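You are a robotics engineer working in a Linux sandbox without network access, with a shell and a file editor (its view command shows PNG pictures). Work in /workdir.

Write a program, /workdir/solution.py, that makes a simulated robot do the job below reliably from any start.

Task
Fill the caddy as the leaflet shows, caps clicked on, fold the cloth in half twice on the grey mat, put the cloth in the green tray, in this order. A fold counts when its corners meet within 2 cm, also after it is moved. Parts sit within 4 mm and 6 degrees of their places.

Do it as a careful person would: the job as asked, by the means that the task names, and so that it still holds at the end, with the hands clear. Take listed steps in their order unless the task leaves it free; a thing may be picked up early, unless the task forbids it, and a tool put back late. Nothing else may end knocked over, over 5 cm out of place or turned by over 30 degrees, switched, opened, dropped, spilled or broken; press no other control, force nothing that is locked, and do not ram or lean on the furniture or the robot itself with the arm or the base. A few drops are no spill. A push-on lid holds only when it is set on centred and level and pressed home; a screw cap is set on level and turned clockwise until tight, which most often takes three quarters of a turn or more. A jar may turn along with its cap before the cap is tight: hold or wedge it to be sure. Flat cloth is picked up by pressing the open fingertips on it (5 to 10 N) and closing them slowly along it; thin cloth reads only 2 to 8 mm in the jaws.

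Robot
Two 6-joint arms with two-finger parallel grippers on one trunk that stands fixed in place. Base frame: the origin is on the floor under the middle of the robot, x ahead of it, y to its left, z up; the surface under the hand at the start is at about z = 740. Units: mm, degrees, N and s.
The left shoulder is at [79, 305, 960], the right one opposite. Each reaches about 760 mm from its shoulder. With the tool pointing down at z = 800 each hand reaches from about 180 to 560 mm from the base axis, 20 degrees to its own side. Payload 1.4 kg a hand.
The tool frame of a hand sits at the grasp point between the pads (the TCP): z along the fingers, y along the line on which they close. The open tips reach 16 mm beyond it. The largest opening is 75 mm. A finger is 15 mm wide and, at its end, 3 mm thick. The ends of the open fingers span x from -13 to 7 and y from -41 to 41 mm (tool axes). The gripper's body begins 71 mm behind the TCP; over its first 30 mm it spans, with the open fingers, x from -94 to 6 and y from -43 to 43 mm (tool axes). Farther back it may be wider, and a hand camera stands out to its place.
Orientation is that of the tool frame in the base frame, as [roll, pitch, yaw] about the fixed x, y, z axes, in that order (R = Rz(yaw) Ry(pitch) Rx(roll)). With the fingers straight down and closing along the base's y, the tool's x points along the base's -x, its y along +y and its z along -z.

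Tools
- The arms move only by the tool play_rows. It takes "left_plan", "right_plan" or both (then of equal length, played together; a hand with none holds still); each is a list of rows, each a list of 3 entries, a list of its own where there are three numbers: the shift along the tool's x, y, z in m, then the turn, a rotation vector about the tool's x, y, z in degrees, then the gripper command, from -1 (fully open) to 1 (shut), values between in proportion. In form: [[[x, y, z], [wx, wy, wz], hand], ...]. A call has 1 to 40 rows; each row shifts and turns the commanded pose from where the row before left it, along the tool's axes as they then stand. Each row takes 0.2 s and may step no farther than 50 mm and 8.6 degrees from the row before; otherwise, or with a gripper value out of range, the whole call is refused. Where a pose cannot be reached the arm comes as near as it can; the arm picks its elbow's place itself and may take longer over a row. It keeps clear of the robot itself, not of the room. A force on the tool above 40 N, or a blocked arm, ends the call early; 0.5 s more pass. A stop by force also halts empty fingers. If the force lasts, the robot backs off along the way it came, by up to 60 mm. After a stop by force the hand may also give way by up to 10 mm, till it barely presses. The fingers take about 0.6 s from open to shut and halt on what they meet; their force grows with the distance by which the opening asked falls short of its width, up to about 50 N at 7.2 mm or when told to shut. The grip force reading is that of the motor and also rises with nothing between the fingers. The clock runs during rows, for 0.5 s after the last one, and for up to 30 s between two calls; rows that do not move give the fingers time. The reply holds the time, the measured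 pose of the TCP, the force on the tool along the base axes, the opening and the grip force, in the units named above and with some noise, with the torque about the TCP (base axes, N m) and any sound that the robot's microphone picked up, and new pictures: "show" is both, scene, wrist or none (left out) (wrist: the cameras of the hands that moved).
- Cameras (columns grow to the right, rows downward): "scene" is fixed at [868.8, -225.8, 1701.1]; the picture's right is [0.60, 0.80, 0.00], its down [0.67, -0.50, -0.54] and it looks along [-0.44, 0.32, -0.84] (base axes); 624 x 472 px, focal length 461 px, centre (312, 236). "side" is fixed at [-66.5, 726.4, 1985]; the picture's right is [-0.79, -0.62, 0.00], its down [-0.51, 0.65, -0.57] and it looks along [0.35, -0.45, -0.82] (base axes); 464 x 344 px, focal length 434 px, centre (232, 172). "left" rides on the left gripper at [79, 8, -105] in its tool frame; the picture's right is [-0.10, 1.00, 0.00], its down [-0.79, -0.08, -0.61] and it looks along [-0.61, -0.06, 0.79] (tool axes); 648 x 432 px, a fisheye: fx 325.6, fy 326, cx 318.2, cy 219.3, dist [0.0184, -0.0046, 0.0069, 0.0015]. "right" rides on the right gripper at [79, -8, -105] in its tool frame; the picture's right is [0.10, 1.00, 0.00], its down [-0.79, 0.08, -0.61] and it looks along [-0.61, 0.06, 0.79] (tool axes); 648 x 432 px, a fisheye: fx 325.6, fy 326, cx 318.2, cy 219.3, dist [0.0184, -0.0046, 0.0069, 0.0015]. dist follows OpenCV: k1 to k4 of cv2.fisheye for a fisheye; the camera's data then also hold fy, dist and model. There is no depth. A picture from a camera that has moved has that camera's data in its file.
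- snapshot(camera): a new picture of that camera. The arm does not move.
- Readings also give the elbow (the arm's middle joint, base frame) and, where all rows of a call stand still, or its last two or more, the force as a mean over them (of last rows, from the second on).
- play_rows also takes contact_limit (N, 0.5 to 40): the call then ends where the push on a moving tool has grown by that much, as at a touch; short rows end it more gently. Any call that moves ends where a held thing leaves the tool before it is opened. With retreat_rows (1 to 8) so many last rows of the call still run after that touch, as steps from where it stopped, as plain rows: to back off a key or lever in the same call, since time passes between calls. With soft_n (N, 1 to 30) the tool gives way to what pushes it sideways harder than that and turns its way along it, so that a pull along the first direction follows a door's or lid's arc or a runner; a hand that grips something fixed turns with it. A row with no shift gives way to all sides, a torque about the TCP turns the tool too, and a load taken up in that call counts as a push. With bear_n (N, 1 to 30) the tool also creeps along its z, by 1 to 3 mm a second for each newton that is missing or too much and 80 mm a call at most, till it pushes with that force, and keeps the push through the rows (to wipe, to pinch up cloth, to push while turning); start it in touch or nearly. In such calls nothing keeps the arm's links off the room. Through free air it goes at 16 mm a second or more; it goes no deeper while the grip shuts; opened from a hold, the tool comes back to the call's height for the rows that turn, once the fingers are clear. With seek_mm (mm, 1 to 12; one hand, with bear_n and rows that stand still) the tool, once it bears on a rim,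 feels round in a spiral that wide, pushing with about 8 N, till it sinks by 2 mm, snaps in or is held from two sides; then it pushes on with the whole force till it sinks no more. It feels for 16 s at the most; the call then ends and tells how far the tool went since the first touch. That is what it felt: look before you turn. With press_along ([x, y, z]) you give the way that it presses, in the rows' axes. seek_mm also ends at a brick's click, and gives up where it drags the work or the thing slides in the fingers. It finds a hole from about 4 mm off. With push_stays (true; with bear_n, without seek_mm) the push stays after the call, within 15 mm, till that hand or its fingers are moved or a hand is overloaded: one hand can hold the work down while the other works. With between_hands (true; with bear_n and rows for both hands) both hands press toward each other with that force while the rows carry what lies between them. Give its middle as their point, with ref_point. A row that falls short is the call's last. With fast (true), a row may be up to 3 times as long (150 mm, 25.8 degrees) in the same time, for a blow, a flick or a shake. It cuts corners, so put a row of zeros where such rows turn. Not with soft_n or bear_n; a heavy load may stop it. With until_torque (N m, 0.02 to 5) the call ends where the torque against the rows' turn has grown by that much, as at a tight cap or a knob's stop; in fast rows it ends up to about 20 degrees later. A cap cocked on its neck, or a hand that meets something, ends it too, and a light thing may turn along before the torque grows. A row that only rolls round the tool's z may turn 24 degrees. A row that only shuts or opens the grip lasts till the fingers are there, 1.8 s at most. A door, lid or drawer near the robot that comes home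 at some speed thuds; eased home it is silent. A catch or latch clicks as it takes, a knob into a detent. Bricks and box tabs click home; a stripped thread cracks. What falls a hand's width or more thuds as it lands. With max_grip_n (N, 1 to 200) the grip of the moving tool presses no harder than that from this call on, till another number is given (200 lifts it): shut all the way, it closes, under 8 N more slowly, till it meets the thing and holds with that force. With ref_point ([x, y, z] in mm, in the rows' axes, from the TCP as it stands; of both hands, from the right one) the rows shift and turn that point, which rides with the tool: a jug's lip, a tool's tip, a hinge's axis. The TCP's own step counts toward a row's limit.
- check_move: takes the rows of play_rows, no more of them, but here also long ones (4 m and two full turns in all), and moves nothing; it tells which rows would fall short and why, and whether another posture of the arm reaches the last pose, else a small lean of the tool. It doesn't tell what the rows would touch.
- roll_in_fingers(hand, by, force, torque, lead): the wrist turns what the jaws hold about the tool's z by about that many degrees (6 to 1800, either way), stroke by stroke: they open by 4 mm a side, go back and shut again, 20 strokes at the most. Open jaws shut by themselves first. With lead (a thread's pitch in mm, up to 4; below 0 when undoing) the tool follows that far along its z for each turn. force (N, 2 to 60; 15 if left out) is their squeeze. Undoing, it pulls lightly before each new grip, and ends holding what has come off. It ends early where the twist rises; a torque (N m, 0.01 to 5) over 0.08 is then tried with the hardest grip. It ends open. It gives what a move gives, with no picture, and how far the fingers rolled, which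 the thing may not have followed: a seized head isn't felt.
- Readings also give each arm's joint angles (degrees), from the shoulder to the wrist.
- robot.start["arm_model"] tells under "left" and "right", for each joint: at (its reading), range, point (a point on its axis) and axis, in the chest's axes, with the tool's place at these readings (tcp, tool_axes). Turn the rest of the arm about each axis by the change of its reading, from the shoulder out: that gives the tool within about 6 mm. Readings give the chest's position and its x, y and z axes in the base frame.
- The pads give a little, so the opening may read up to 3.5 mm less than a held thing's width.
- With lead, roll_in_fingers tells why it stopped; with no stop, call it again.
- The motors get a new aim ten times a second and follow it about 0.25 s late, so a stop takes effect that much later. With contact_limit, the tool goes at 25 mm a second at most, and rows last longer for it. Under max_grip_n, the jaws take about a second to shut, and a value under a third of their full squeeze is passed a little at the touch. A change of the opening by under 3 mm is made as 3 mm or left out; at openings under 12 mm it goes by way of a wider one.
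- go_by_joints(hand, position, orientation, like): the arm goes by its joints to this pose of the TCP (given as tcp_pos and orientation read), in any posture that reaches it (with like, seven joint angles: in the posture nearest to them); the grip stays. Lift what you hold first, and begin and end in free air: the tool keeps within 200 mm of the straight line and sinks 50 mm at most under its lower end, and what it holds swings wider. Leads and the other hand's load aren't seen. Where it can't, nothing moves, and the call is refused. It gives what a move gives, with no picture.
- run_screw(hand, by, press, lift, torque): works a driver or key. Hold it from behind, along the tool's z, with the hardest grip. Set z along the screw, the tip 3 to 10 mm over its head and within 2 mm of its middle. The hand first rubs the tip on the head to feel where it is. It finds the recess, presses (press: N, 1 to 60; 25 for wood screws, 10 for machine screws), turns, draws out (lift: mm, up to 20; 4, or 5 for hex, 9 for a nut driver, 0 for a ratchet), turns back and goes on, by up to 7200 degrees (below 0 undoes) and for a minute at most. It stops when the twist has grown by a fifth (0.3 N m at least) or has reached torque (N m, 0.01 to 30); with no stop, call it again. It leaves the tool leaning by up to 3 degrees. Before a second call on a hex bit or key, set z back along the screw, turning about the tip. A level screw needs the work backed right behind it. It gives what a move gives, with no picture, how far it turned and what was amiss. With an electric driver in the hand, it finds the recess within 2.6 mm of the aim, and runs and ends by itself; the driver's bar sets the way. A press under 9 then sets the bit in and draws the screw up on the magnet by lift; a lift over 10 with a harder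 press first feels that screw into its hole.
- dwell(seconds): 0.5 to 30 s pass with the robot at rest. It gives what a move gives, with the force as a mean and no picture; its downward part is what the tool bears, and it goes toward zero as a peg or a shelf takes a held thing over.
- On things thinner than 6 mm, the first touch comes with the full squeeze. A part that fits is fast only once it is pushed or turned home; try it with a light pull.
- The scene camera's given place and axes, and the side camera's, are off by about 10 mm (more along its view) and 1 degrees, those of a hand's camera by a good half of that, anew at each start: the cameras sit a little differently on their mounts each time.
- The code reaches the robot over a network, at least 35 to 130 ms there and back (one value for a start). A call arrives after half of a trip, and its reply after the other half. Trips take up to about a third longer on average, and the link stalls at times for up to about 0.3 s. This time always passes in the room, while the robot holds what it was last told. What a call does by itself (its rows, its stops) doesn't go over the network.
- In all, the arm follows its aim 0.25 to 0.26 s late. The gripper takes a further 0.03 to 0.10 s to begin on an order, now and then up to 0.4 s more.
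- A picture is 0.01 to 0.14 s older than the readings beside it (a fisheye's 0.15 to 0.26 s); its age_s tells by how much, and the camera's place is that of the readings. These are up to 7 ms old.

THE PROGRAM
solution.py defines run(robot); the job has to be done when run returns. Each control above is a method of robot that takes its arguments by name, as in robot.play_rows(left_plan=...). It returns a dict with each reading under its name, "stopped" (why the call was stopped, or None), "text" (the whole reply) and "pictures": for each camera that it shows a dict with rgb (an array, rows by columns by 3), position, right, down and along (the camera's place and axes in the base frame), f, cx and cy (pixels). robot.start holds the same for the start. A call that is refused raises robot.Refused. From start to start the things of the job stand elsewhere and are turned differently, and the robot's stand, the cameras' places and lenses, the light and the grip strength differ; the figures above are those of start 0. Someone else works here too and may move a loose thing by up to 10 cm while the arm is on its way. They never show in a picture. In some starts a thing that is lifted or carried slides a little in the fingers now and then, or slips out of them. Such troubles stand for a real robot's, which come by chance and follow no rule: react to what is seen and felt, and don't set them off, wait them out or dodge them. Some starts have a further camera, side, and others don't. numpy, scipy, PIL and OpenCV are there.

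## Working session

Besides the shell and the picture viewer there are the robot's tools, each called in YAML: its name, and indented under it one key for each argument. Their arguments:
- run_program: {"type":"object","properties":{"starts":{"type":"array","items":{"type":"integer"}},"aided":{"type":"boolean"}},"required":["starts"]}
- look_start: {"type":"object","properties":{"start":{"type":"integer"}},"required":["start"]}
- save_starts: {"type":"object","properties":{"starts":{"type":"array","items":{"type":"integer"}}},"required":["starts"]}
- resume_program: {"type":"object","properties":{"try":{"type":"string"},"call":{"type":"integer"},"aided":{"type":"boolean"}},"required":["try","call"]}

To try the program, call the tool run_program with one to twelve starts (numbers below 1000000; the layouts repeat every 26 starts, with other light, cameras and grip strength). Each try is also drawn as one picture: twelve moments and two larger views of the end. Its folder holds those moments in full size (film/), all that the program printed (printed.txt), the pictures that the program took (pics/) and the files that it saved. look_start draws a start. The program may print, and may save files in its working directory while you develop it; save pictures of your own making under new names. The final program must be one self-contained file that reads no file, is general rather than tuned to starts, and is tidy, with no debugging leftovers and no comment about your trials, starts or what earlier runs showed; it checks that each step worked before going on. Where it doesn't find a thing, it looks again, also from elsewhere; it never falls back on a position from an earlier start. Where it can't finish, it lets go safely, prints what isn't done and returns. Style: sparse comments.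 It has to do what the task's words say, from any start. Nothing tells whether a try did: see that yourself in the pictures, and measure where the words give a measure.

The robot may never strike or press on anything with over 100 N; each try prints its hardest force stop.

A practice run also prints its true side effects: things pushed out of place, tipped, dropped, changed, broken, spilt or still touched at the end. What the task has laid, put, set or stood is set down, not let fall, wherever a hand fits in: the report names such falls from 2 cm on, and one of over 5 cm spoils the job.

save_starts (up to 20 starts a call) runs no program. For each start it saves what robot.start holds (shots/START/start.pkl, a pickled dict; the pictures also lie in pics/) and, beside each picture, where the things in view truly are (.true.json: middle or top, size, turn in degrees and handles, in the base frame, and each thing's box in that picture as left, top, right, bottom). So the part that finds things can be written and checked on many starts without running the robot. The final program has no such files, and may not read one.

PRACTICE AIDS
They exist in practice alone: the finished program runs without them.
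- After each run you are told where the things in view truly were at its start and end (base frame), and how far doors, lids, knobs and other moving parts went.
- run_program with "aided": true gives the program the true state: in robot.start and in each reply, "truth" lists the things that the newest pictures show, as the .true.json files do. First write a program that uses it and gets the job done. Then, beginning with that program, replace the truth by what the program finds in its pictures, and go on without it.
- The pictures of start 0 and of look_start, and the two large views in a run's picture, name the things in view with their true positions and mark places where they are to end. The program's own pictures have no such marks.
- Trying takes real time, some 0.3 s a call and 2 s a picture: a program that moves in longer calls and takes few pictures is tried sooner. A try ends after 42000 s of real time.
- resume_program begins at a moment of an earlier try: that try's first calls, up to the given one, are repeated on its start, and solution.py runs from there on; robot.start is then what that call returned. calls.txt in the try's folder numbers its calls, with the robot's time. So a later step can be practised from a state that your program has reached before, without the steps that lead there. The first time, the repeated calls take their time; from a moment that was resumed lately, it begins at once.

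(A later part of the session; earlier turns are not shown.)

```bash
cd /workdir && python3 tr.py 124_start0 right 103 109 | cut -c1-150; echo; python3 tr.py 124_start23 left 10 19 | cut -c1-150; echo; python3 tr.py 124_start14 left 57 63 | cut -c1-150; echo; python3 tr.py 124_start18 right 95 104 | cut -c1-50; grep -a "refit" runs/124_start18/out.txt; sed -n 98,104p runs/124_start18/text.txt | cut -c1-200; ./cv.sh 6 '124_start0/[vs]_0[89]*' '124_start0/v_10*' '124_start14/v_06*' '124_start18/[vs]_0[789]*' '124_start20/[vs]_0[1678]*[nte].*'
```

```text
103 [464. -98. 758.] [-173.    8.  138.] 74.8 [ 479. -118.    1.] [477. -93.   3.] [ 479. -102.    1.] [ 473. -108.    9.]
104 [465. -98. 759.] [-173.    8.  138.] 74.8 [ 479. -118.    1.] [477. -93.   3.] [ 479. -102.    1.] [ 473. -108.    9.]
105 [ 456. -106.  760.] [-171.    8.  139.] 4.8 [ 476. -117.   21.] [ 463. -106.    2.] [ 465. -112.    1.] [ 465. -105.   26.]
106 [ 456. -107.  761.] [-171.    8.  139.] 4.6 [ 475. -117.   22.] [ 463. -106.    3.] [ 464. -113.    2.] [ 465. -105.   26.]
107 [ 455. -105.  793.] [-173.   21.  140.] 4.4 [ 471. -113.   61.] [ 463. -106.   38.] [ 460. -116.   25.] [ 460. -102.   62.]
108 [ 454. -105.  793.] [-173.   21.  140.] 4.4 [ 471. -113.   61.] [ 463. -106.   38.] [ 460. -116.   25.] [ 460. -102.   62.]
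109 [ 373.  -19. 1010.] [179.  56. 145.] 4.2 [375. -19. 286.] [381. -20. 258.] [476.  -7.  32.] [364.  -9. 278.]

10 [ 363. -239.  877.] [-150.   11. -133.] 74.9 [269.  13.  -1.] [ 304. -290.    1.] [ 609. -248.    1.] [576.  38.   1.]
11 [ 362. -239.  874.] [-150.   11. -133.] 0.0 [269.  13.  -1.] [ 304. -290.    1.] [ 609. -248.    1.] [576.  38.   1.]
12 [553.  22. 797.] [-179.   32.  152.] 0.0 [269.  13.  -1.] [ 304. -290.    1.] [ 609. -248.    1.] [576.  38.   1.]
13 [552.  21. 771.] [-179.   32.  151.] 0.0 [269.  13.  -1.] [ 304. -290.    1.] [ 609. -248.    1.] [576.  38.   1.]
14 [555.  22. 768.] [-179.   32.  151.] 0.0 [269.  13.  -1.] [ 304. -290.    1.] [ 609. -248.    1.] [576.  38.   1.]
15 [550.  21. 766.] [-179.   32.  151.] 0.0 [269.  13.  -1.] [ 304. -290.    1.] [ 609. -248.    1.] [576.  38.   1.]
16 [554.  23. 768.] [-179.   32.  151.] 0.0 [269.  13.  -1.] [ 304. -290.    1.] [ 609. -248.    1.] [576.  38.   1.]
17 [555.  22. 762.] [-179.   32.  151.] 0.0 [269.  13.  -1.] [ 304. -290.    1.] [ 609. -248.    1.] [576.  38.   1.]
18 [552.  21. 759.] [-179.   32.  151.] 0.0 [269.  13.  -1.] [ 304. -290.    1.] [ 609. -248.    1.] [576.  38.   1.]
19 [587.  21. 758.] [-177.   26.  152.] 0.0 [270.  15.  -1.] [ 304. -290.    1.] [ 609. -248.    1.] [578.  38.   1.]

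57 [496.  97. 771.] [-172.    4.  129.] 38.4 [503.  88.  13.] [ 452. -196.   14.] [ 460. -206.    1.] [502.  99.   1.]
58 [495.  96. 768.] [-172.    4.  129.] 38.4 [503.  88.  13.] [ 452. -196.   14.] [ 460. -206.    1.] [502.  99.   1.]
59 [495.  97. 760.] [-172.    4.  129.] 38.4 [505.  90.   3.] [ 452. -196.   14.] [ 460. -206.    1.] [502.  99.   1.]
60 [493.  96. 759.] [-172.    3.  129.] 38.4 [504.  90.   3.] [ 452. -196.   14.] [ 460. -206.    1.] [502.  99.   1.]
61 [480.  86. 761.] [-167.    3.  130.] 1.7 [483.  80.  16.] [ 454. -192.   14.] [ 460. -206.    1.] [493.  93.   1.]
62 [481.  85. 763.] [-167.    3.  130.] 1.7 [484.  80.  17.] [ 454. -192.   14.] [ 460. -206.    1.] [498.  93.   1.]
63 [481.  83. 785.] [-167.    3.  130.] 1.7 [486.  80.  36.] [ 454. -193.   14.] [ 460. -206.    1.] [498.  94.   1.]

95 [ 656. -328.  808.] [-162.    0.  -94.] 21.8 [ 
96 [ 658. -324.  811.] [-162.    0.  -94.] 21.8 [ 
97 [ 659. -328.  793.] [-161.    0.  -94.] 21.5 [ 
98 [ 666. -328.  796.] [-159.    0.  -94.] 0.0 [ 5
99 [ 499. -313.  773.] [-162.    0.  -94.] 0.0 [ 5
100 [ 498. -314.  772.] [-162.    0.  -94.] 21.8 [
101 [ 496. -312.  808.] [-162.    0.  -94.] 21.8 [
102 [ 213. -372. 1097.] [180.  25. 155.] 21.8 [ 56
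103 [ 213. -372. 1097.] [180.  25. 155.] 21.8 [ 56
104 [ 213. -372. 1097.] [180.  25. 155.] 21.8 [ 56
    refit tray 0.92 moved [-2.1 -0.2  0.6] err [-0.6 -0.3  0.5] tilt None
    refit tray 0.07 moved [ 0.2  2.  -0.1] err [-161.    12.1    0.4] tilt None
    refit tray 0.89 moved [-3.   1.1 -1.1] err [-2.4 -1.5  0.4] tilt None
97 play_rows {'right_plan': 2} 211.1 None []
98 play_rows {'right_plan': 6, 'max_grip_n': 15} 213.7 None []
99 play_rows {'right_plan': 21} 218.4 None []
100 play_rows {'right_plan': 4} 220.0 None []
101 play_rows {'right_plan': 3} 221.1 None []
102 play_rows {'right_plan': 21} 225.9 None []
103 play_rows {'left_plan': 32} 232.9 None []
```

View /workdir/tmp/a.png

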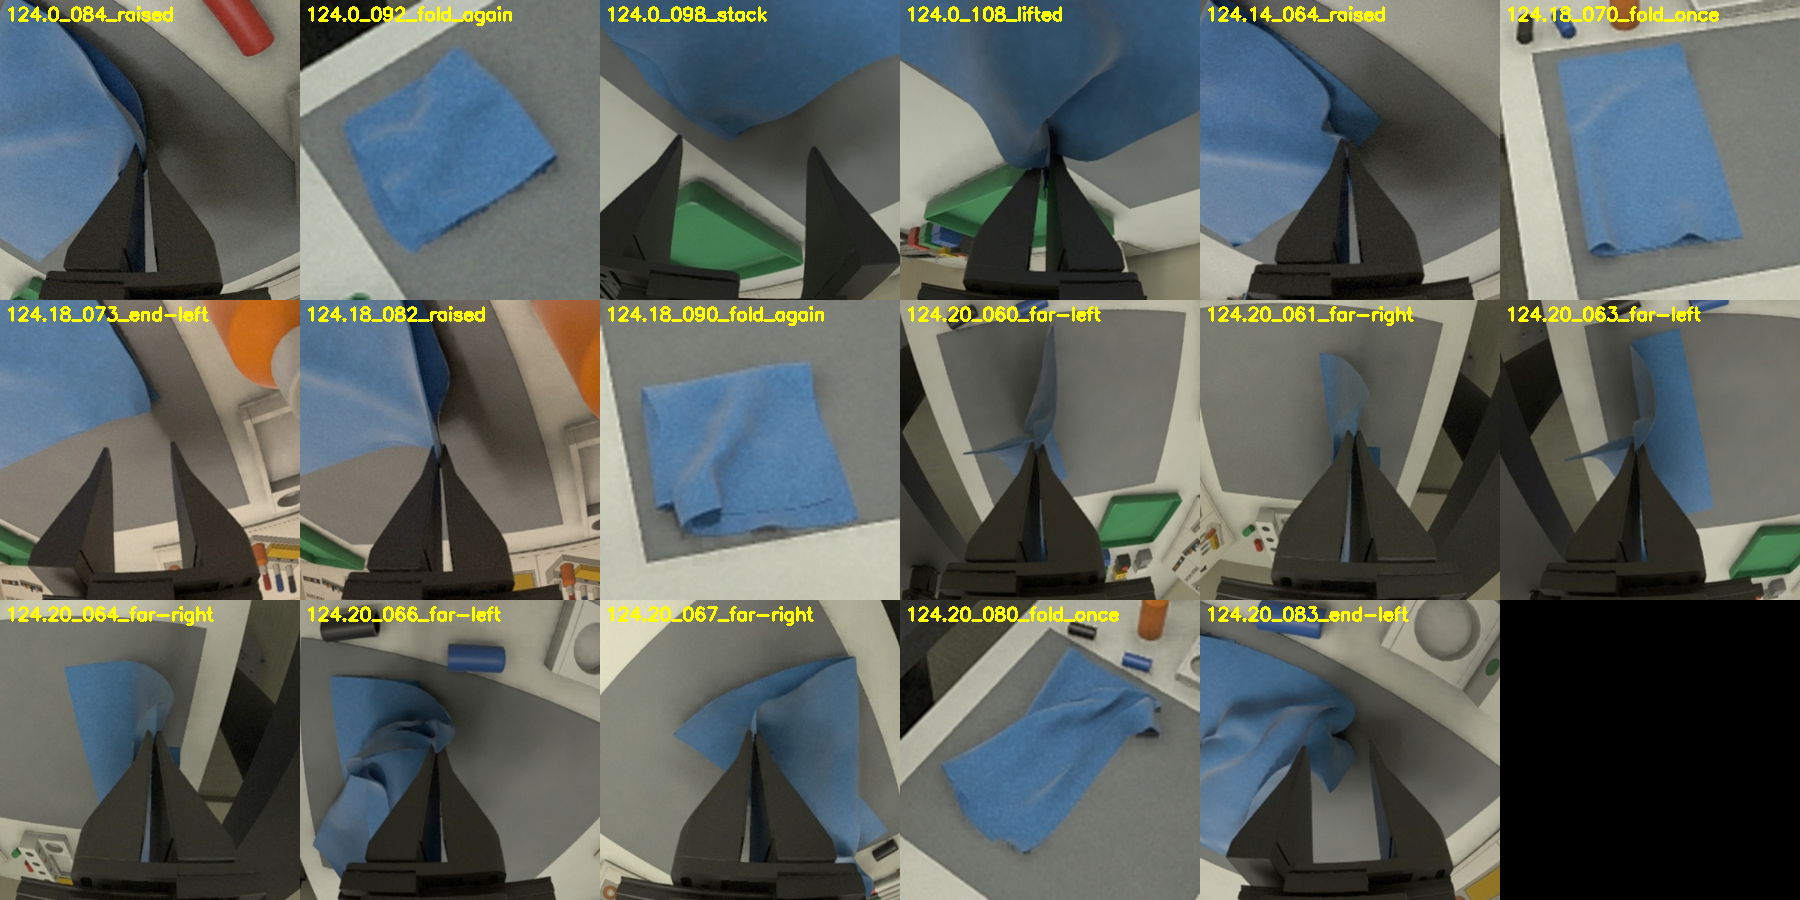

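```bash
cd /workdir
grep -ah "^end" runs/12[4]*/out.txt runs/119*/out.txt | awk '{print $2,$3,$NF}' | tr '\n' ';'; echo; ./cv.sh 4 '124_start20/[vs]_0[0-5]*'; python3 - <<'E'
import numpy as np
src = open('solution.py').read(); G = {'__name__': 'x'}; exec(src, G); globals().update({k: v for k, v in G.items() if k[0] != '_'})
d=undump('tmp/cal/1.pkl');L,R=d['arms'];b=L.balls(PARK['left'],75);print((b[:,1]+b[:,3]).max(), (b[:,0]+b[:,3]).max(),(b[:,2]-b[:,3]).min(),[(s.pose.p-s.half,s.pose.p+s.half) for s in d['fixtures']])
E
grep -n "def tint" -A22 src/*.py | cut -d- -f3-; grep -n "def consensus" -A8 src/*.py | cut -d- -f3-; grep -n "^class Map" -A24 src/*.py | cut -d- -f3-
```

```text
left 31 -1.3,-1.6;right 40 -4.0,-2.1;left 73 0.9,0.6;left 11 0.3,-2.1;right 20 -0.8,-0.1;left 53 8.6,-1.6;left 31 0.1,-2.1;right 41 -1.8,0.0;left 73 7.6,-0.7;left 30 UNSEEN;right 41 UNSEEN;left 50 UNSEEN;left 83 -18.3,42.1;left 31 -0.1,-0.3;right 40 0.4,-0.5;left 51 -2.3,0.8;left 62 -0.1,-0.4;left 73 0.4,1.6;left 85 0.1,3.3;right 118 19.3,-1.6;left 13 0.1,-2.1;right 22 -3.8,-1.7;left 54 UNSEEN;left 13 -2.8,-1.5;right 23 1.4,-0.6;left 35 -1.8,-3.1;left 46 -1.2,-2.1;left 56 -1.6,-1.7;left 70 -1.3,0.1;left 13 -0.8,-0.3;right 22 UNSEEN;left 13 0.4,-2.1;right 22 UNSEEN;left 52 1.6,0.9;
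383.2156116200668 259.19004536846626 1075.4543660513168 [(array([  170., -2000.,     0.]), array([2000., 2000.,  875.])), (array([  765., -2000.,     0.]), array([2000., 2000., 2000.])), (array([-2000. ,   356.4,     0. ]), array([2000., 2000., 2000.]))]
src/f_things.py:140:def tint(colour, name):
    """How surely pixels have that colour, from 0 to 1; NaN stays."""
    if name == 'black':
        return np.clip((.48 - colour.max(-1)) * 7, 0, 1) * np.clip((.16 - np.ptp(colour, axis=-1)) * 15, 0, 1)
    if name == 'white':
        return np.clip((colour.min(-1) - .55) * 6, 0, 1) * np.clip((.2 - np.ptp(colour, axis=-1)) * 12, 0, 1)
    hsv = cv2.cvtColor(np.float32(np.nan_to_num(colour)).reshape(-1, 1, 3), cv2.COLOR_RGB2HSV).reshape(colour.shape)
    hue, width = HUES[name]
    return np.clip(3.5 - 3 * np.abs(wrap(hsv[..., 0] - hue)) / width, 0, 1) * np.clip((hsv[..., 1] - .22) * 7, 0, 1) + 0 * colour[..., 0]


def patch(x, y, x0, x1, half):
    return (x >= x0) & (x <= x1) & (np.abs(y) <= half)


def lying(x, y, z, yaw):
    return Pose([x, y, z], rot(2, yaw) @ rot(1, 90))


def guesses(thing, views, grid, filled, count=3):
    """Likely poses of a thing that rests on the table, from its colours as seen from above; filled names the caddy's markers."""
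    def evidence(z, name=thing.colour):
        return consensus(tint(grid.layers(views, z), name), .4)
src/d_view.py:172:def consensus(values, quantile=.5, least=1):
    """A quantile over the views that see each spot; 0 where too few do."""
    count = np.sum(~np.isnan(values), 0)
    index = np.maximum(count - 1, 0) * quantile
    ordered = np.sort(values, 0)
    middle = sum(np.take_along_axis(ordered, f(index).astype(int)[None], 0)[0] for f in (np.floor, np.ceil)) / 2
    return np.where(count >= least, middle, 0)
src/d_view.py:128:class Map:
    """A grid over the table, for pictures as from straight above."""

    def __init__(self, x0, x1, y0, y1, step):
        self.step, self.corner = step, np.array([x0, y0], float)
        self.xy = np.stack(np.meshgrid(np.arange(x0, x1, step), np.arange(y0, y1, step), indexing='ij'), -1).astype(float)

    def spots(self, z):
        return np.dstack([self.xy, np.full(self.xy.shape[:2], z)])

    def layers(self, views, z):
        """Each view's colours at that height; NaN where it sees nothing."""
        layers = []
        for view in views:
            uv = view.pixels(self.spots(z))
            layers.append(np.where(sample(view.clear, uv)[..., None] > 0, sample(view.colour, uv), np.nan))
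        return np.array(layers)

    def search(self, terms, yaws):
        """Best place and yaw of a pattern: terms pair an evidence map with a weight function of x and y."""
        best = np.full(self.xy.shape[:2], -np.inf, np.float32), np.zeros(self.xy.shape[:2])
        for yaw in yaws:
            score = 0
            for evidence, radius, weight in terms:
                ticks = np.arange(-int(radius / self.step), int(radius / self.step) + 1) * self.step
```

View /workdir/tmp/a.png

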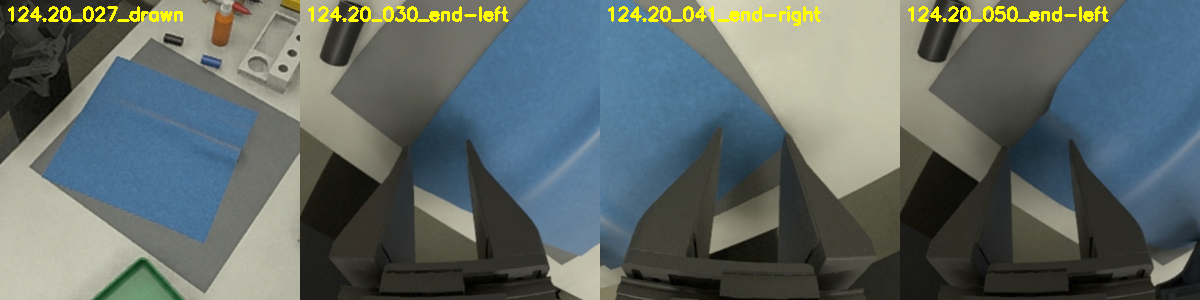

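```bash
cd /workdir && wc -l src/*.py && cat src/l_pinch.py
```

```text
   116 src/a_kin.py
   109 src/b_shapes.py
   130 src/c_arm.py
   178 src/d_view.py
   155 src/e_calib.py
   239 src/f_things.py
   142 src/g_motion.py
   105 src/h_survey.py
   192 src/i_plan.py
   291 src/j_hands.py
   150 src/k_caddy.py
   163 src/l_pinch.py
   218 src/m_cloth.py
  2188 total
TIP = np.array([.75, 0, 16])
LEANS = range(-30, 61, 3)
HELD = .7
THICK = {1: 1.5, 2: 2.2}


def fingertip(R):
    """The lowest point of the shut fingers, in the tool's axes."""
    return TIP + np.multiply.outer(np.clip(R[..., 2, 0] / .1, -1, 1), [-6.25, 0, 0])


def slant(tool):
    return float(np.degrees(np.arccos(-tool.R[2, 2])))


def level(spot, z=MAT):
    return np.r_[spot[:2], z]


def cloth_corner(views, rough, one, other, z, radius=40.):
    """Where the cloth's edges that face the two directions meet near a spot; None if that is out of sight."""
    grid = Map(rough[0] - 2 * radius, rough[0] + 2 * radius, rough[1] - 2 * radius, rough[1] + 2 * radius, 1.)
    layers = tint(grid.layers(views, z), 'cloth')
    blue = cv2.morphologyEx(np.uint8(cv2.GaussianBlur(np.float32(consensus(layers)), (0, 0), .8) > .5), cv2.MORPH_OPEN, np.ones((3, 3), np.uint8))
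    _, labels, stats, _ = cv2.connectedComponentsWithStats(blue)
    if stats[1:, 4].max(initial=0) < 500:
        return None
    points = grid.spots(z)[labels == 1 + stats[1:, 4].argmax()]
    tip = points[(points @ (one + other)).argmax()]
    near = points[norm(points - tip) < 20] - tip
    corner = tip + one * np.percentile(near @ one, 99.5) + other * np.percentile(near @ other, 99.5)
    unseen = np.isnan(layers).all(0)[norm(grid.xy - corner[:2]) < 5]
    return None if unseen.any() or norm((corner - rough)[:2]) > radius else level(corner)


def blueness(view, spots):
    """The share of the spots in sight that have the cloth's colour."""
    seen = view.sees(spots)
    return float(np.sum(tint(sample(view.colour, view.pixels(spots)), 'cloth') * seen) / max(seen.sum(), 1))


class Pincher(Filler):
    """Picks up, carries and smooths cloth."""

    def tip(self, arm):
        return (arm.tool() * Pose(TIP)).p

    def ground(self, spot):
        return MAT if np.abs(self.mat.inv().carry(spot[None])[0, :2]).max() < MAT_HALF + 2 else TABLE

    def posture(self, arm, spot, way, facing, leans=LEANS, lean=0., pitch=0., width=40., also=(), twists=(0,), apart=True):
        """A pose that brings the fingertips to a spot, closing along the way, tilted and twisted as little as reach and room allow.

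        The same axes must also serve at the given shifts from the spot."""
        leaned, pitched, twisted = np.array(list(product(leans, range(-39, 64, 3), twists)), float).T
        R = turn(np.outer(twisted, UP)) @ turn(np.outer(-leaned, np.cross(UP, way))) @ aim(bearing(way) + 90 * facing, pitched)
        tools = Pose(spot - R @ TIP + 6.25 * np.abs(R[:, 2, :1]) * UP, R)
        cost = (leaned - lean) ** 2 + .4 * (pitched - pitch) ** 2 + .6 * twisted ** 2
        joints = [arm.joints(tools.shifted(shift)) for shift in [0 * UP, *also]]
        good = np.nonzero(np.all([slack(q) >= 4 for q in joints], 0))[0]
        good = good[np.argsort(cost[good])][:800]
        for q in joints * bool(len(good)):
            balls = arm.balls(q[good], width)
            height = np.where(balls[..., 3] > 0, balls[..., 2] - balls[..., 3] - MAT - 15, np.inf).min(-1)
            room = np.minimum(gap(self.obstacles(arm)[1:], balls, 15), height + 5)
            if apart:
                room = np.minimum(room, gap(self.other(arm).solids(), balls, 55) - 40)
            cost[good] += np.where(room > 4, 3 * (15 - room) ** 2, np.inf)
        if np.isinf(cost[good].min(initial=np.inf)):
            raise Stuck('the cloth is out of reach')
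        return tools[good[cost[good].argmin()]]

    def carry(self, vias, step=15., width=None, free=True):
        """Takes each arm straight from pose to pose, all in step, while the fingers may open to a width."""
        paths, last = {arm: [] for arm in vias}, {arm: arm.tool() for arm in vias}
        for goals in zip(*vias.values()):
            n = int(max(max(norm(goal.p - last[arm].p) / step, norm(turn_of(last[arm].R.T @ goal.R)) / 5) for arm, goal in zip(vias, goals))) + 1
            for arm, goal in zip(vias, goals):
                path = arm.joints(last[arm].toward(goal, np.arange(n + 1) / n))
                paths[arm] += list((path if slack(path).min() > -3 else np.linspace(path[0], path[-1], n + 1))[1:])
                last[arm] = goal
        if width is None:
            self.follow({arm: np.array(path) for arm, path in paths.items()}, free)
        else:
            self.play({arm: arm.orders(path) for arm, path in paths.items()}, [arm.grip] + [jaw(opening) for opening in np.linspace(13, width, len(paths[arm]) - 1)])

    def touch(self, arm, tool, force, point=None):
        """Lowers the fingertips to a pose and presses with them."""
        point = fingertip(tool.R) if point is None else point
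        self.glide(arm, tool.shifted(12 * UP))
        self.settle(arm, tool.p + tool.R @ point + 10 * UP, point, 1.2)
        self.nudge(arm, -11 * UP, point, free=False)
        self.play({arm: np.linspace(arm.order, self.bearing_on(arm, force, point), 4)[1:]})

    def sideways(self, arm, shift):
        """The change of the motor orders that shifts the fingertips a little."""
        return np.r_[np.linalg.solve(arm.levers(fingertip(arm.tool().R))[:, :3], shift), 0, 0, 0]

    def astride(self, arm, edge, way, facing, depth, layers, out=6.):
        """The pose with one fingertip so far outside an edge, and the other so deep on the cloth."""
        outer, inner = self.ground(edge - out * way), self.ground(edge + depth * way) + THICK[layers]
        spot = level(edge + way * (depth - out) / 2, (outer + inner) / 2)
        return self.posture(arm, spot, way, facing, [np.degrees((inner - outer) / (depth + out))], width=depth + out, also=[40 * UP, way * (depth + out) / 2])

    def rise(self, arm, height=35.):
        goal = arm.tool().shifted(height * UP)
        for _ in range(3):
            with suppress(Slipped):
                return self.glide(arm, goal)

    def hover(self, arm, tool, width):
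        self.grip([arm], width, 4, max_grip_n=200)
        self.travel(arm, arm.joints(tool.shifted(40 * UP)))

    def pat(self, arm, spot, shift=np.zeros(3), force=3.5):
        """Presses on the cloth with shut fingers, and may drag its top layer along."""
        tool = self.posture(arm, spot, np.cross(unit(level(spot - SHOULDER[arm.side], 0)), UP), 1, range(-30, 31, 6), width=0,
                            also=[40 * UP, shift], twists=range(-90, 91, 30))
        self.hover(arm, tool, 0)
        self.touch(arm, tool, -force * UP)
        goal = self.tip(arm) + shift
        for _ in range(3):
            miss, tool = level(goal - self.tip(arm), 0), arm.tool()
            if norm(miss) > 3:
                self.play({arm: arm.order + arm.line(tool.shifted(miss), 7) - arm.joints(tool)})
        self.relax(arm)
        self.rise(arm)

    def scoop(self, arm, tool, way, layers):
        """The inner finger holds the cloth down while the outer one sweeps the edge up against it; tells whether that caught it.

        The hand leans ever more, to keep the outer finger on the ground. Where that meets the mat's edge, the inner one does the rest."""
        self.touch(arm, tool, 2 * way - 8 * UP if layers == 1 else K('side', 1.5) * way - K('f2', 3.5) * UP)
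        self.fingers(arm, way)  # dev
        grounds = [self.ground(self.tip(arm) + (step - arm.opening / 2) * way) for step in range(int(arm.opening))]
        free = np.argmax(np.r_[np.diff(grounds) > 0, True])
        widths = np.r_[np.linspace(arm.opening, 13, int(arm.opening / 6))[1:], 0, 0, 0]
        closed, tool = arm.opening - widths, arm.tool()
        leans = np.degrees(THICK[layers] / np.maximum(widths, 16) - THICK[layers] / arm.opening) * (layers > 1)
        tools = Pose(self.tip(arm) + np.outer(np.minimum(closed, free) - closed / 2, way), turn(np.outer(leans, np.cross(way, UP))) @ tool.R) * Pose(-TIP)
        changes = arm.joints(tools) - arm.joints(tool)
        if not np.isfinite(changes).all():
            changes = np.outer(np.minimum(closed, free) - closed / 2, self.sideways(arm, way))
        with suppress(Slipped):
            self.play({arm: arm.order + changes}, [arm.grip] + [jaw(width) for width in widths[:-1]])
        self.fingers(arm, way)  # dev
        arm.grasp = self.tip(arm)
        with suppress(Slipped):
            self.relax(arm)
        return arm.opening > HELD

    def straddle(self, arm, tool):
        """Both fingers slide over the ground and gather what lies between them; tells whether they hold it."""
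        self.touch(arm, tool, -7 * UP)
        self.play({arm: np.linspace(arm.order, self.bearing_on(arm, -K('f4', 3.5) * UP, fingertip(tool.R)), 3)[1:]})
        self.fingers(arm, tool.R[:, 1])  # dev
        widths = np.r_[np.linspace(arm.opening, 13, int(arm.opening / 6))[1:], 0, 0]
        with suppress(Slipped):
            self.play({arm: [arm.order] * len(widths)}, [jaw(width) for width in widths])
        self.fingers(arm, tool.R[:, 1])  # dev
        with suppress(Slipped):
            self.relax(arm)
        return arm.opening > HELD
```

```bash
cd /workdir && cat src/m_cloth.py
```

```text
SIDE = 308.
HAND = {'left': 1, 'right': -1}
PEEL = [(-242, 22, 28, 45), (-178, 80, 50, 40), (-130, 98, 52, 5), (-66, 68, 46, -35), (-20, 20, 26, -45)]
DRAPE = [(240, 250), (220, 195), (165, 140), (105, 92), (45, 45), (0, 7)]


class Folder(Pincher):
    """Folds the cloth and puts it into the tray."""

    def quad(self, centre, z, arms=None):
        """The corners of the cloth as it lies: near left, near right, far right, far left."""
        views, grid = [], Map(centre[0] - 350, centre[0] + 350, centre[1] - 350, centre[1] + 350, 2)
        for _ in range(6):
            with suppress(Stuck):
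                views.append(self.gaze(centre, 270., arms=arms, unlike=views))
                outline, cut = cloth_outline(views, grid, z)
                if not cut.any():
                    corners = corners_of(outline)
                    return np.array([level(corner) for corner in np.roll(corners, -np.argmax(corners @ [-1, 1]), 0)])
                centre = level(outline[cut].mean(0))
        raise Stuck('the cloth was not found')

    def holding(self, arm, spot, way, lean=0., pitch=0.):
        """The pose that brings the held cloth to a spot."""
        return self.posture(arm, spot, way, arm.facing, range(-60, 61, 3), lean, pitch, 10, twists=range(-40, 41, 10), apart=False)

    def pick(self, arm, corner, edges, depth, layers, facings):
        """Looks at a corner, whose edges face two ways, and scoops it up; returns its place and whether it is held."""
        def place():
            options = []
            for twist, facing in product(range(-40, 41, 8), facings):
                with suppress(Stuck):
                    way = rot(2, twist) @ -unit(sum(edges))
                    tool = self.astride(arm, corner, way, facing, depth, layers)
                    options.append((slant(tool) ** 2 + .7 * (layers * twist) ** 2 + 500 * (facing != facings[0]), facing, tool, way))
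            if not options:
                raise Stuck('the cloth is out of reach')
            _, arm.facing, tool, way = min(options, key=lambda option: option[0])
            return tool, way

        self.hover(arm, place()[0], depth + 6)
        view, facings = self.look(arm), [arm.facing]
        seen = cloth_corner([view], corner, *edges, self.ground(corner) + 2 * layers - 1)
        self.tell('end ' + arm.side, seen, view)  # dev
        seen = corner if seen is None else seen
        corner = seen if layers == 1 else corner + (seen - corner) / 2
        return corner, self.scoop(arm, *place(), layers)

    def unroll(self, hinges, depth, layers):
        """Sets the held pleats down, each at a spot and facing a way, and lets them spring open."""
        low, wide = 5 + 2 * layers, depth + 8
        poses = lambda *vias: {arm: [self.holding(arm, spot + on * way + up * UP, way) for on, up in vias] for arm, (spot, way) in hinges.items()}
        self.carry(poses((0, low)), free=False)
        for arm, (spot, way) in hinges.items():
            self.settle(arm, spot + low * UP, TIP, 1.5, 2)
        self.tell('laid')  # dev
        self.carry(poses((wide / 2, low)), 6, wide)
        self.carry(poses((wide / 2 + 5, 18), (wide / 2 + 20, 45)), 10)

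    def lay_out(self):
        """Finds the corners; first draws the cloth ahead if its near left one lies by the mat's edge or too close to the robot."""
        quad = self.quad(self.mat.p, MAT + 2)
        lack = max(self.on_mat(-165, 0)[0], 280) - quad[0, 0]
        if lack > 0:
            self.park(self.right)
            with suppress(Stuck):
                self.pat(self.left, quad[3] + 25 * unit(quad[1] - quad[3]), (lack + 15) * self.mat.R[:, 0])
            quad = self.quad(self.mat.p, MAT + 2)
            log('  drawn %.0f' % lack, *self.mat.inv().carry(quad)[:, :2].round()); self.shot('drawn')  # dev
        return quad

    def take_corners(self, quad):
        """Each hand takes a near corner and they pull the edge between them taut; returns how far ahead and left of its corner each grips."""
        axes = rot(2, bearing(quad[0] - quad[1]) - 90)
        (ahead, left, _), corners, insets = axes.T, dict(zip(self.arms, quad)), {}
        for attempt in range(5):
            for arm in [arm for arm in self.arms if arm not in insets]:
                hand = HAND[arm.side]
                corners[arm], held = self.pick(arm, corners[arm], (-ahead, hand * left), K('h', 28) + 3 * attempt, 1, (-hand, hand))
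                if held:
                    insets[arm] = level(arm.grasp - corners[arm], 0) @ axes
                else:
                    self.rise(arm)
            if len(insets) == 2:
                down = {arm: arm.tool() for arm in self.arms}
                with suppress(Slipped):
                    self.carry({arm: [down[arm].shifted(30 * UP + HAND[arm.side] * left * shift) for shift in (0, 12)] for arm in self.arms}, free=False)
                log('   insets', *[v[:2].round() for v in insets.values()], 'span %.0f' % ((self.tip(self.left) - self.tip(self.right)) @ left))  # dev
                insets = {arm: inset for arm, inset in insets.items() if arm.opening > HELD}
                if len(insets) == 2:
                    return insets
                self.carry({arm: [down[arm].shifted((3 if arm in insets else 30) * UP)] for arm in self.arms})
        raise Stuck('a corner of the cloth could not be picked up')

    def far_corners(self, corners, radius):
        left = unit(corners[self.left] - corners[self.right])
        for arm in self.arms:
            view = self.look(arm)
            seen = cloth_corner([view], corners[arm], np.cross(left, UP), HAND[arm.side] * left, MAT + 1, radius)
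            self.tell('far ' + arm.side, seen, view)  # dev
            corners[arm] = corners[arm] if seen is None else seen
        log('  at', *(self.mat.inv().carry(np.array(list(corners.values())))[:, :2].round()))  # dev
        return Pose(sum(corners.values()) / 2, rot(2, bearing(corners[self.left] - corners[self.right]) - 90))

    def fold_once(self):
        """Both hands take the near corners, draw the cloth to the near part of the mat and lay them on the far ones."""
        insets = self.take_corners(self.lay_out())
        span = norm(self.tip(self.left) - self.tip(self.right))
        spot = lambda arm, edge, back, up: (edge * Pose([-back - insets[arm][0], HAND[arm.side] * span / 2 - K('bias', 3), up])).p
        way = lambda arm, edge, yaw: rot(2, HAND[arm.side] * yaw) @ edge.R[:, 0]
        move = lambda edge, *vias: self.carry({arm: [self.holding(arm, spot(arm, edge, back, up), way(arm, edge, yaw)) for back, up, yaw in vias] for arm in self.arms}, 12, free=False)
        goal = self.mat * flat(np.clip(474 - self.mat.p[0], -20, 0), 8, 0)
        corners = {arm: (goal * Pose([20, HAND[arm.side] * SIDE / 2, 0])).p for arm in self.arms}
        move(goal, (50, 235, 0))
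        miss = (goal.inv() * self.far_corners(corners, 70)).p
        move(goal * flat(-np.clip(miss[0], 10, 70), -np.clip(miss[1], -30, 30), 0), (50, 235, 0), (105, 165, 0))
        move(self.far_corners(corners, 70), (135, 130, 10), (65, 62, 32))
        edge = self.far_corners(corners, 40)
        move(edge, (20, 22, 45))
        self.unroll({arm: (spot(arm, edge, K('short', 0), 0), way(arm, edge, 45)) for arm in self.arms}, max(map(norm, insets.values())), 1)
        for arm in self.arms:
            view = self.look(arm)
            seen = cloth_corner([view], corners[arm], edge.R[:, 0], HAND[arm.side] * edge.R[:, 1], MAT + 3, 60)
            self.tell('opened', None, view); log('    over', seen if seen is None else (seen - corners[arm]).round()[:2])  # dev
        self.ends = corners

    def fold_again(self):
        """One hand peels the left end over: first toward the crease, which flips the end, then out to the right corners."""
        arm = self.left if self.mat.p[1] > -80 else self.right
        corner, target = self.ends[self.left], self.ends[self.right]
        across = unit(target - corner)
        ahead, depth = np.cross(UP, across), K('deep', 31)
        self.park(self.other(arm))
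        corner, held = self.pick(arm, corner, (ahead, -across), depth, 2, [1])
        self.rise(arm, 25)
        self.tell('raised', None, self.look(arm))  # dev
        if self.corners()[3, 2] < MAT + 8: raise Stuck('missed')  # dev
        onward = unit(across + ahead)
        hinge = target - K('hx', 17) * ahead - K('hy', 7) * across
        self.carry({arm: [self.holding(arm, hinge + on * across - back * ahead + up * UP, rot(2, -yaw) @ across) for on, back, up, yaw in K('peel', PEEL)]}, K('step', 12))
        self.unroll({arm: (hinge, onward)}, depth, 2)
        self.stack = target, (ahead, across)

    def shift_tray(self, goal):
        """The right hand slides the tray by its near wall."""
        arm = self.right
        inward = rot(2, (bearing(self.tray.pose.R[:, 0]) + 45) % 90 - 45)[:, 0]
        spot, shift = level(self.tray.pose.p - 99.5 * inward, TABLE + 16), level(goal - self.tray.pose.p, 0)
        self.things.remove(self.tray)
        try:
            tool = self.posture(arm, spot, inward, 1, also=[40 * UP, shift, shift + 40 * UP], twists=(0, 180), width=22)
        finally:
            self.things.append(self.tray)
        self.hover(arm, tool, 22)
        self.settle(arm, spot + 30 * UP, TIP, 2)
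        self.glide(arm, tool)
        self.grip([arm], 0, 6, max_grip_n=15)
        with suppress(Slipped):
            self.glide(arm, tool.shifted(shift), 8, False)
        self.tray.pose = self.tray.pose.shifted(level(self.tip(arm) - spot, 0))
        self.grip([arm], 22, 4)
        self.rise(arm, 40)
        self.find(self.tray)

    def trailing(self, spot, way, vias):
        """Poses, so far back and up from a spot, in which the right hand holds the corners along the slope of the pack behind them."""
        return [self.holding(self.right, spot - back * way + up * UP, np.cross(UP, way), pitch=min(10 + up / 3, 60)) for back, up in vias]

    def draping(self):
        """The way to the better of the tray's far corners, and the poses that lead there."""
        options = []
        for way in turn(np.outer([45, 135, 225, 315], UP)) @ self.tray.pose.R[:, 0]:
            with suppress(Stuck):
                poses = self.trailing(level(self.tray.pose.p + K('corner', 92) * way, TABLE + 4), way, K('drape', DRAPE))
                options.append((slant(poses[-1]) - 60 * way @ unit(self.tray.pose.p - SHOULDER['right']), way, poses))
        if not options:
            raise Stuck('the tray is out of reach')
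        return min(options, key=lambda option: option[0])[1:]

    def stow(self):
        """The right hand lifts the pack by its four corners and trails it into the tray, which it first draws within reach."""
        arm, (corner, edges) = self.right, self.stack
        out = unit(sum(edges))
        self.find(self.tray)
        self.park(self.left)
        home = self.tray.pose.p
        excess = norm((home - SHOULDER['right'])[:2]) - 510
        if excess > 30:
            self.shift_tray(home + [-excess, np.clip(self.on_mat(0, -325)[1] - home[1], -15, 15), 0])
        arm.facing = -1
        way, poses = self.draping()
        log('   drape way %.0f' % bearing(way), 'tilt %.0f' % slant(poses[-1]))  # dev
        grip = lambda: self.posture(arm, level(corner - K('deepest', 19) * out), np.cross(UP, out), -1, [0], pitch=8, width=OPEN, also=[40 * UP], twists=(0, -8, 8, -16, 16))
        self.hover(arm, grip(), OPEN)
        view = self.look(arm)
        seen = cloth_corner([view], corner, *edges, MAT + 4)
        self.tell('stack', None, view); log('    union', seen if seen is None else (seen - corner).round()[:2])  # dev
        if seen is not None:
            corner = corner + (seen - corner) / 4 if norm(seen - corner - 8 * out) < 20 else seen - 6 * out
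        self.straddle(arm, grip())
        start = level(self.tip(arm))
        self.carry({arm: self.trailing(start, out, [(0, 35)])})
        self.tell('lifted', None, self.look(arm))  # dev
        if self.corners()[:, 2].min() < MAT + 12: raise Stuck('missed')  # dev
        self.carry({arm: self.trailing(start, out, [(35, 125), (100, 210), (120, 250)])})
        self.carry({arm: poses[:1]})
        self.carry({arm: poses[1:]}, 12)
        self.turned = rot(2, bearing(way) - bearing(out))  # dev
        self.tell('down')  # dev
        self.carry({arm: [arm.tool()] * 4}, 5, K('wide4', 28))
        spot = level(self.tip(arm), TABLE + 4)
        self.carry({arm: self.trailing(spot, way, [(0, 22), (0, 57)])})
        self.tell('freed', None, self.look(arm))  # dev
        for back in K('pats', (6,)):
            self.pat(arm, spot - back * way + 6 * UP)
        self.tell('patted', None, self.look(arm))  # dev
        if excess > 30:
            self.shift_tray(home)
```

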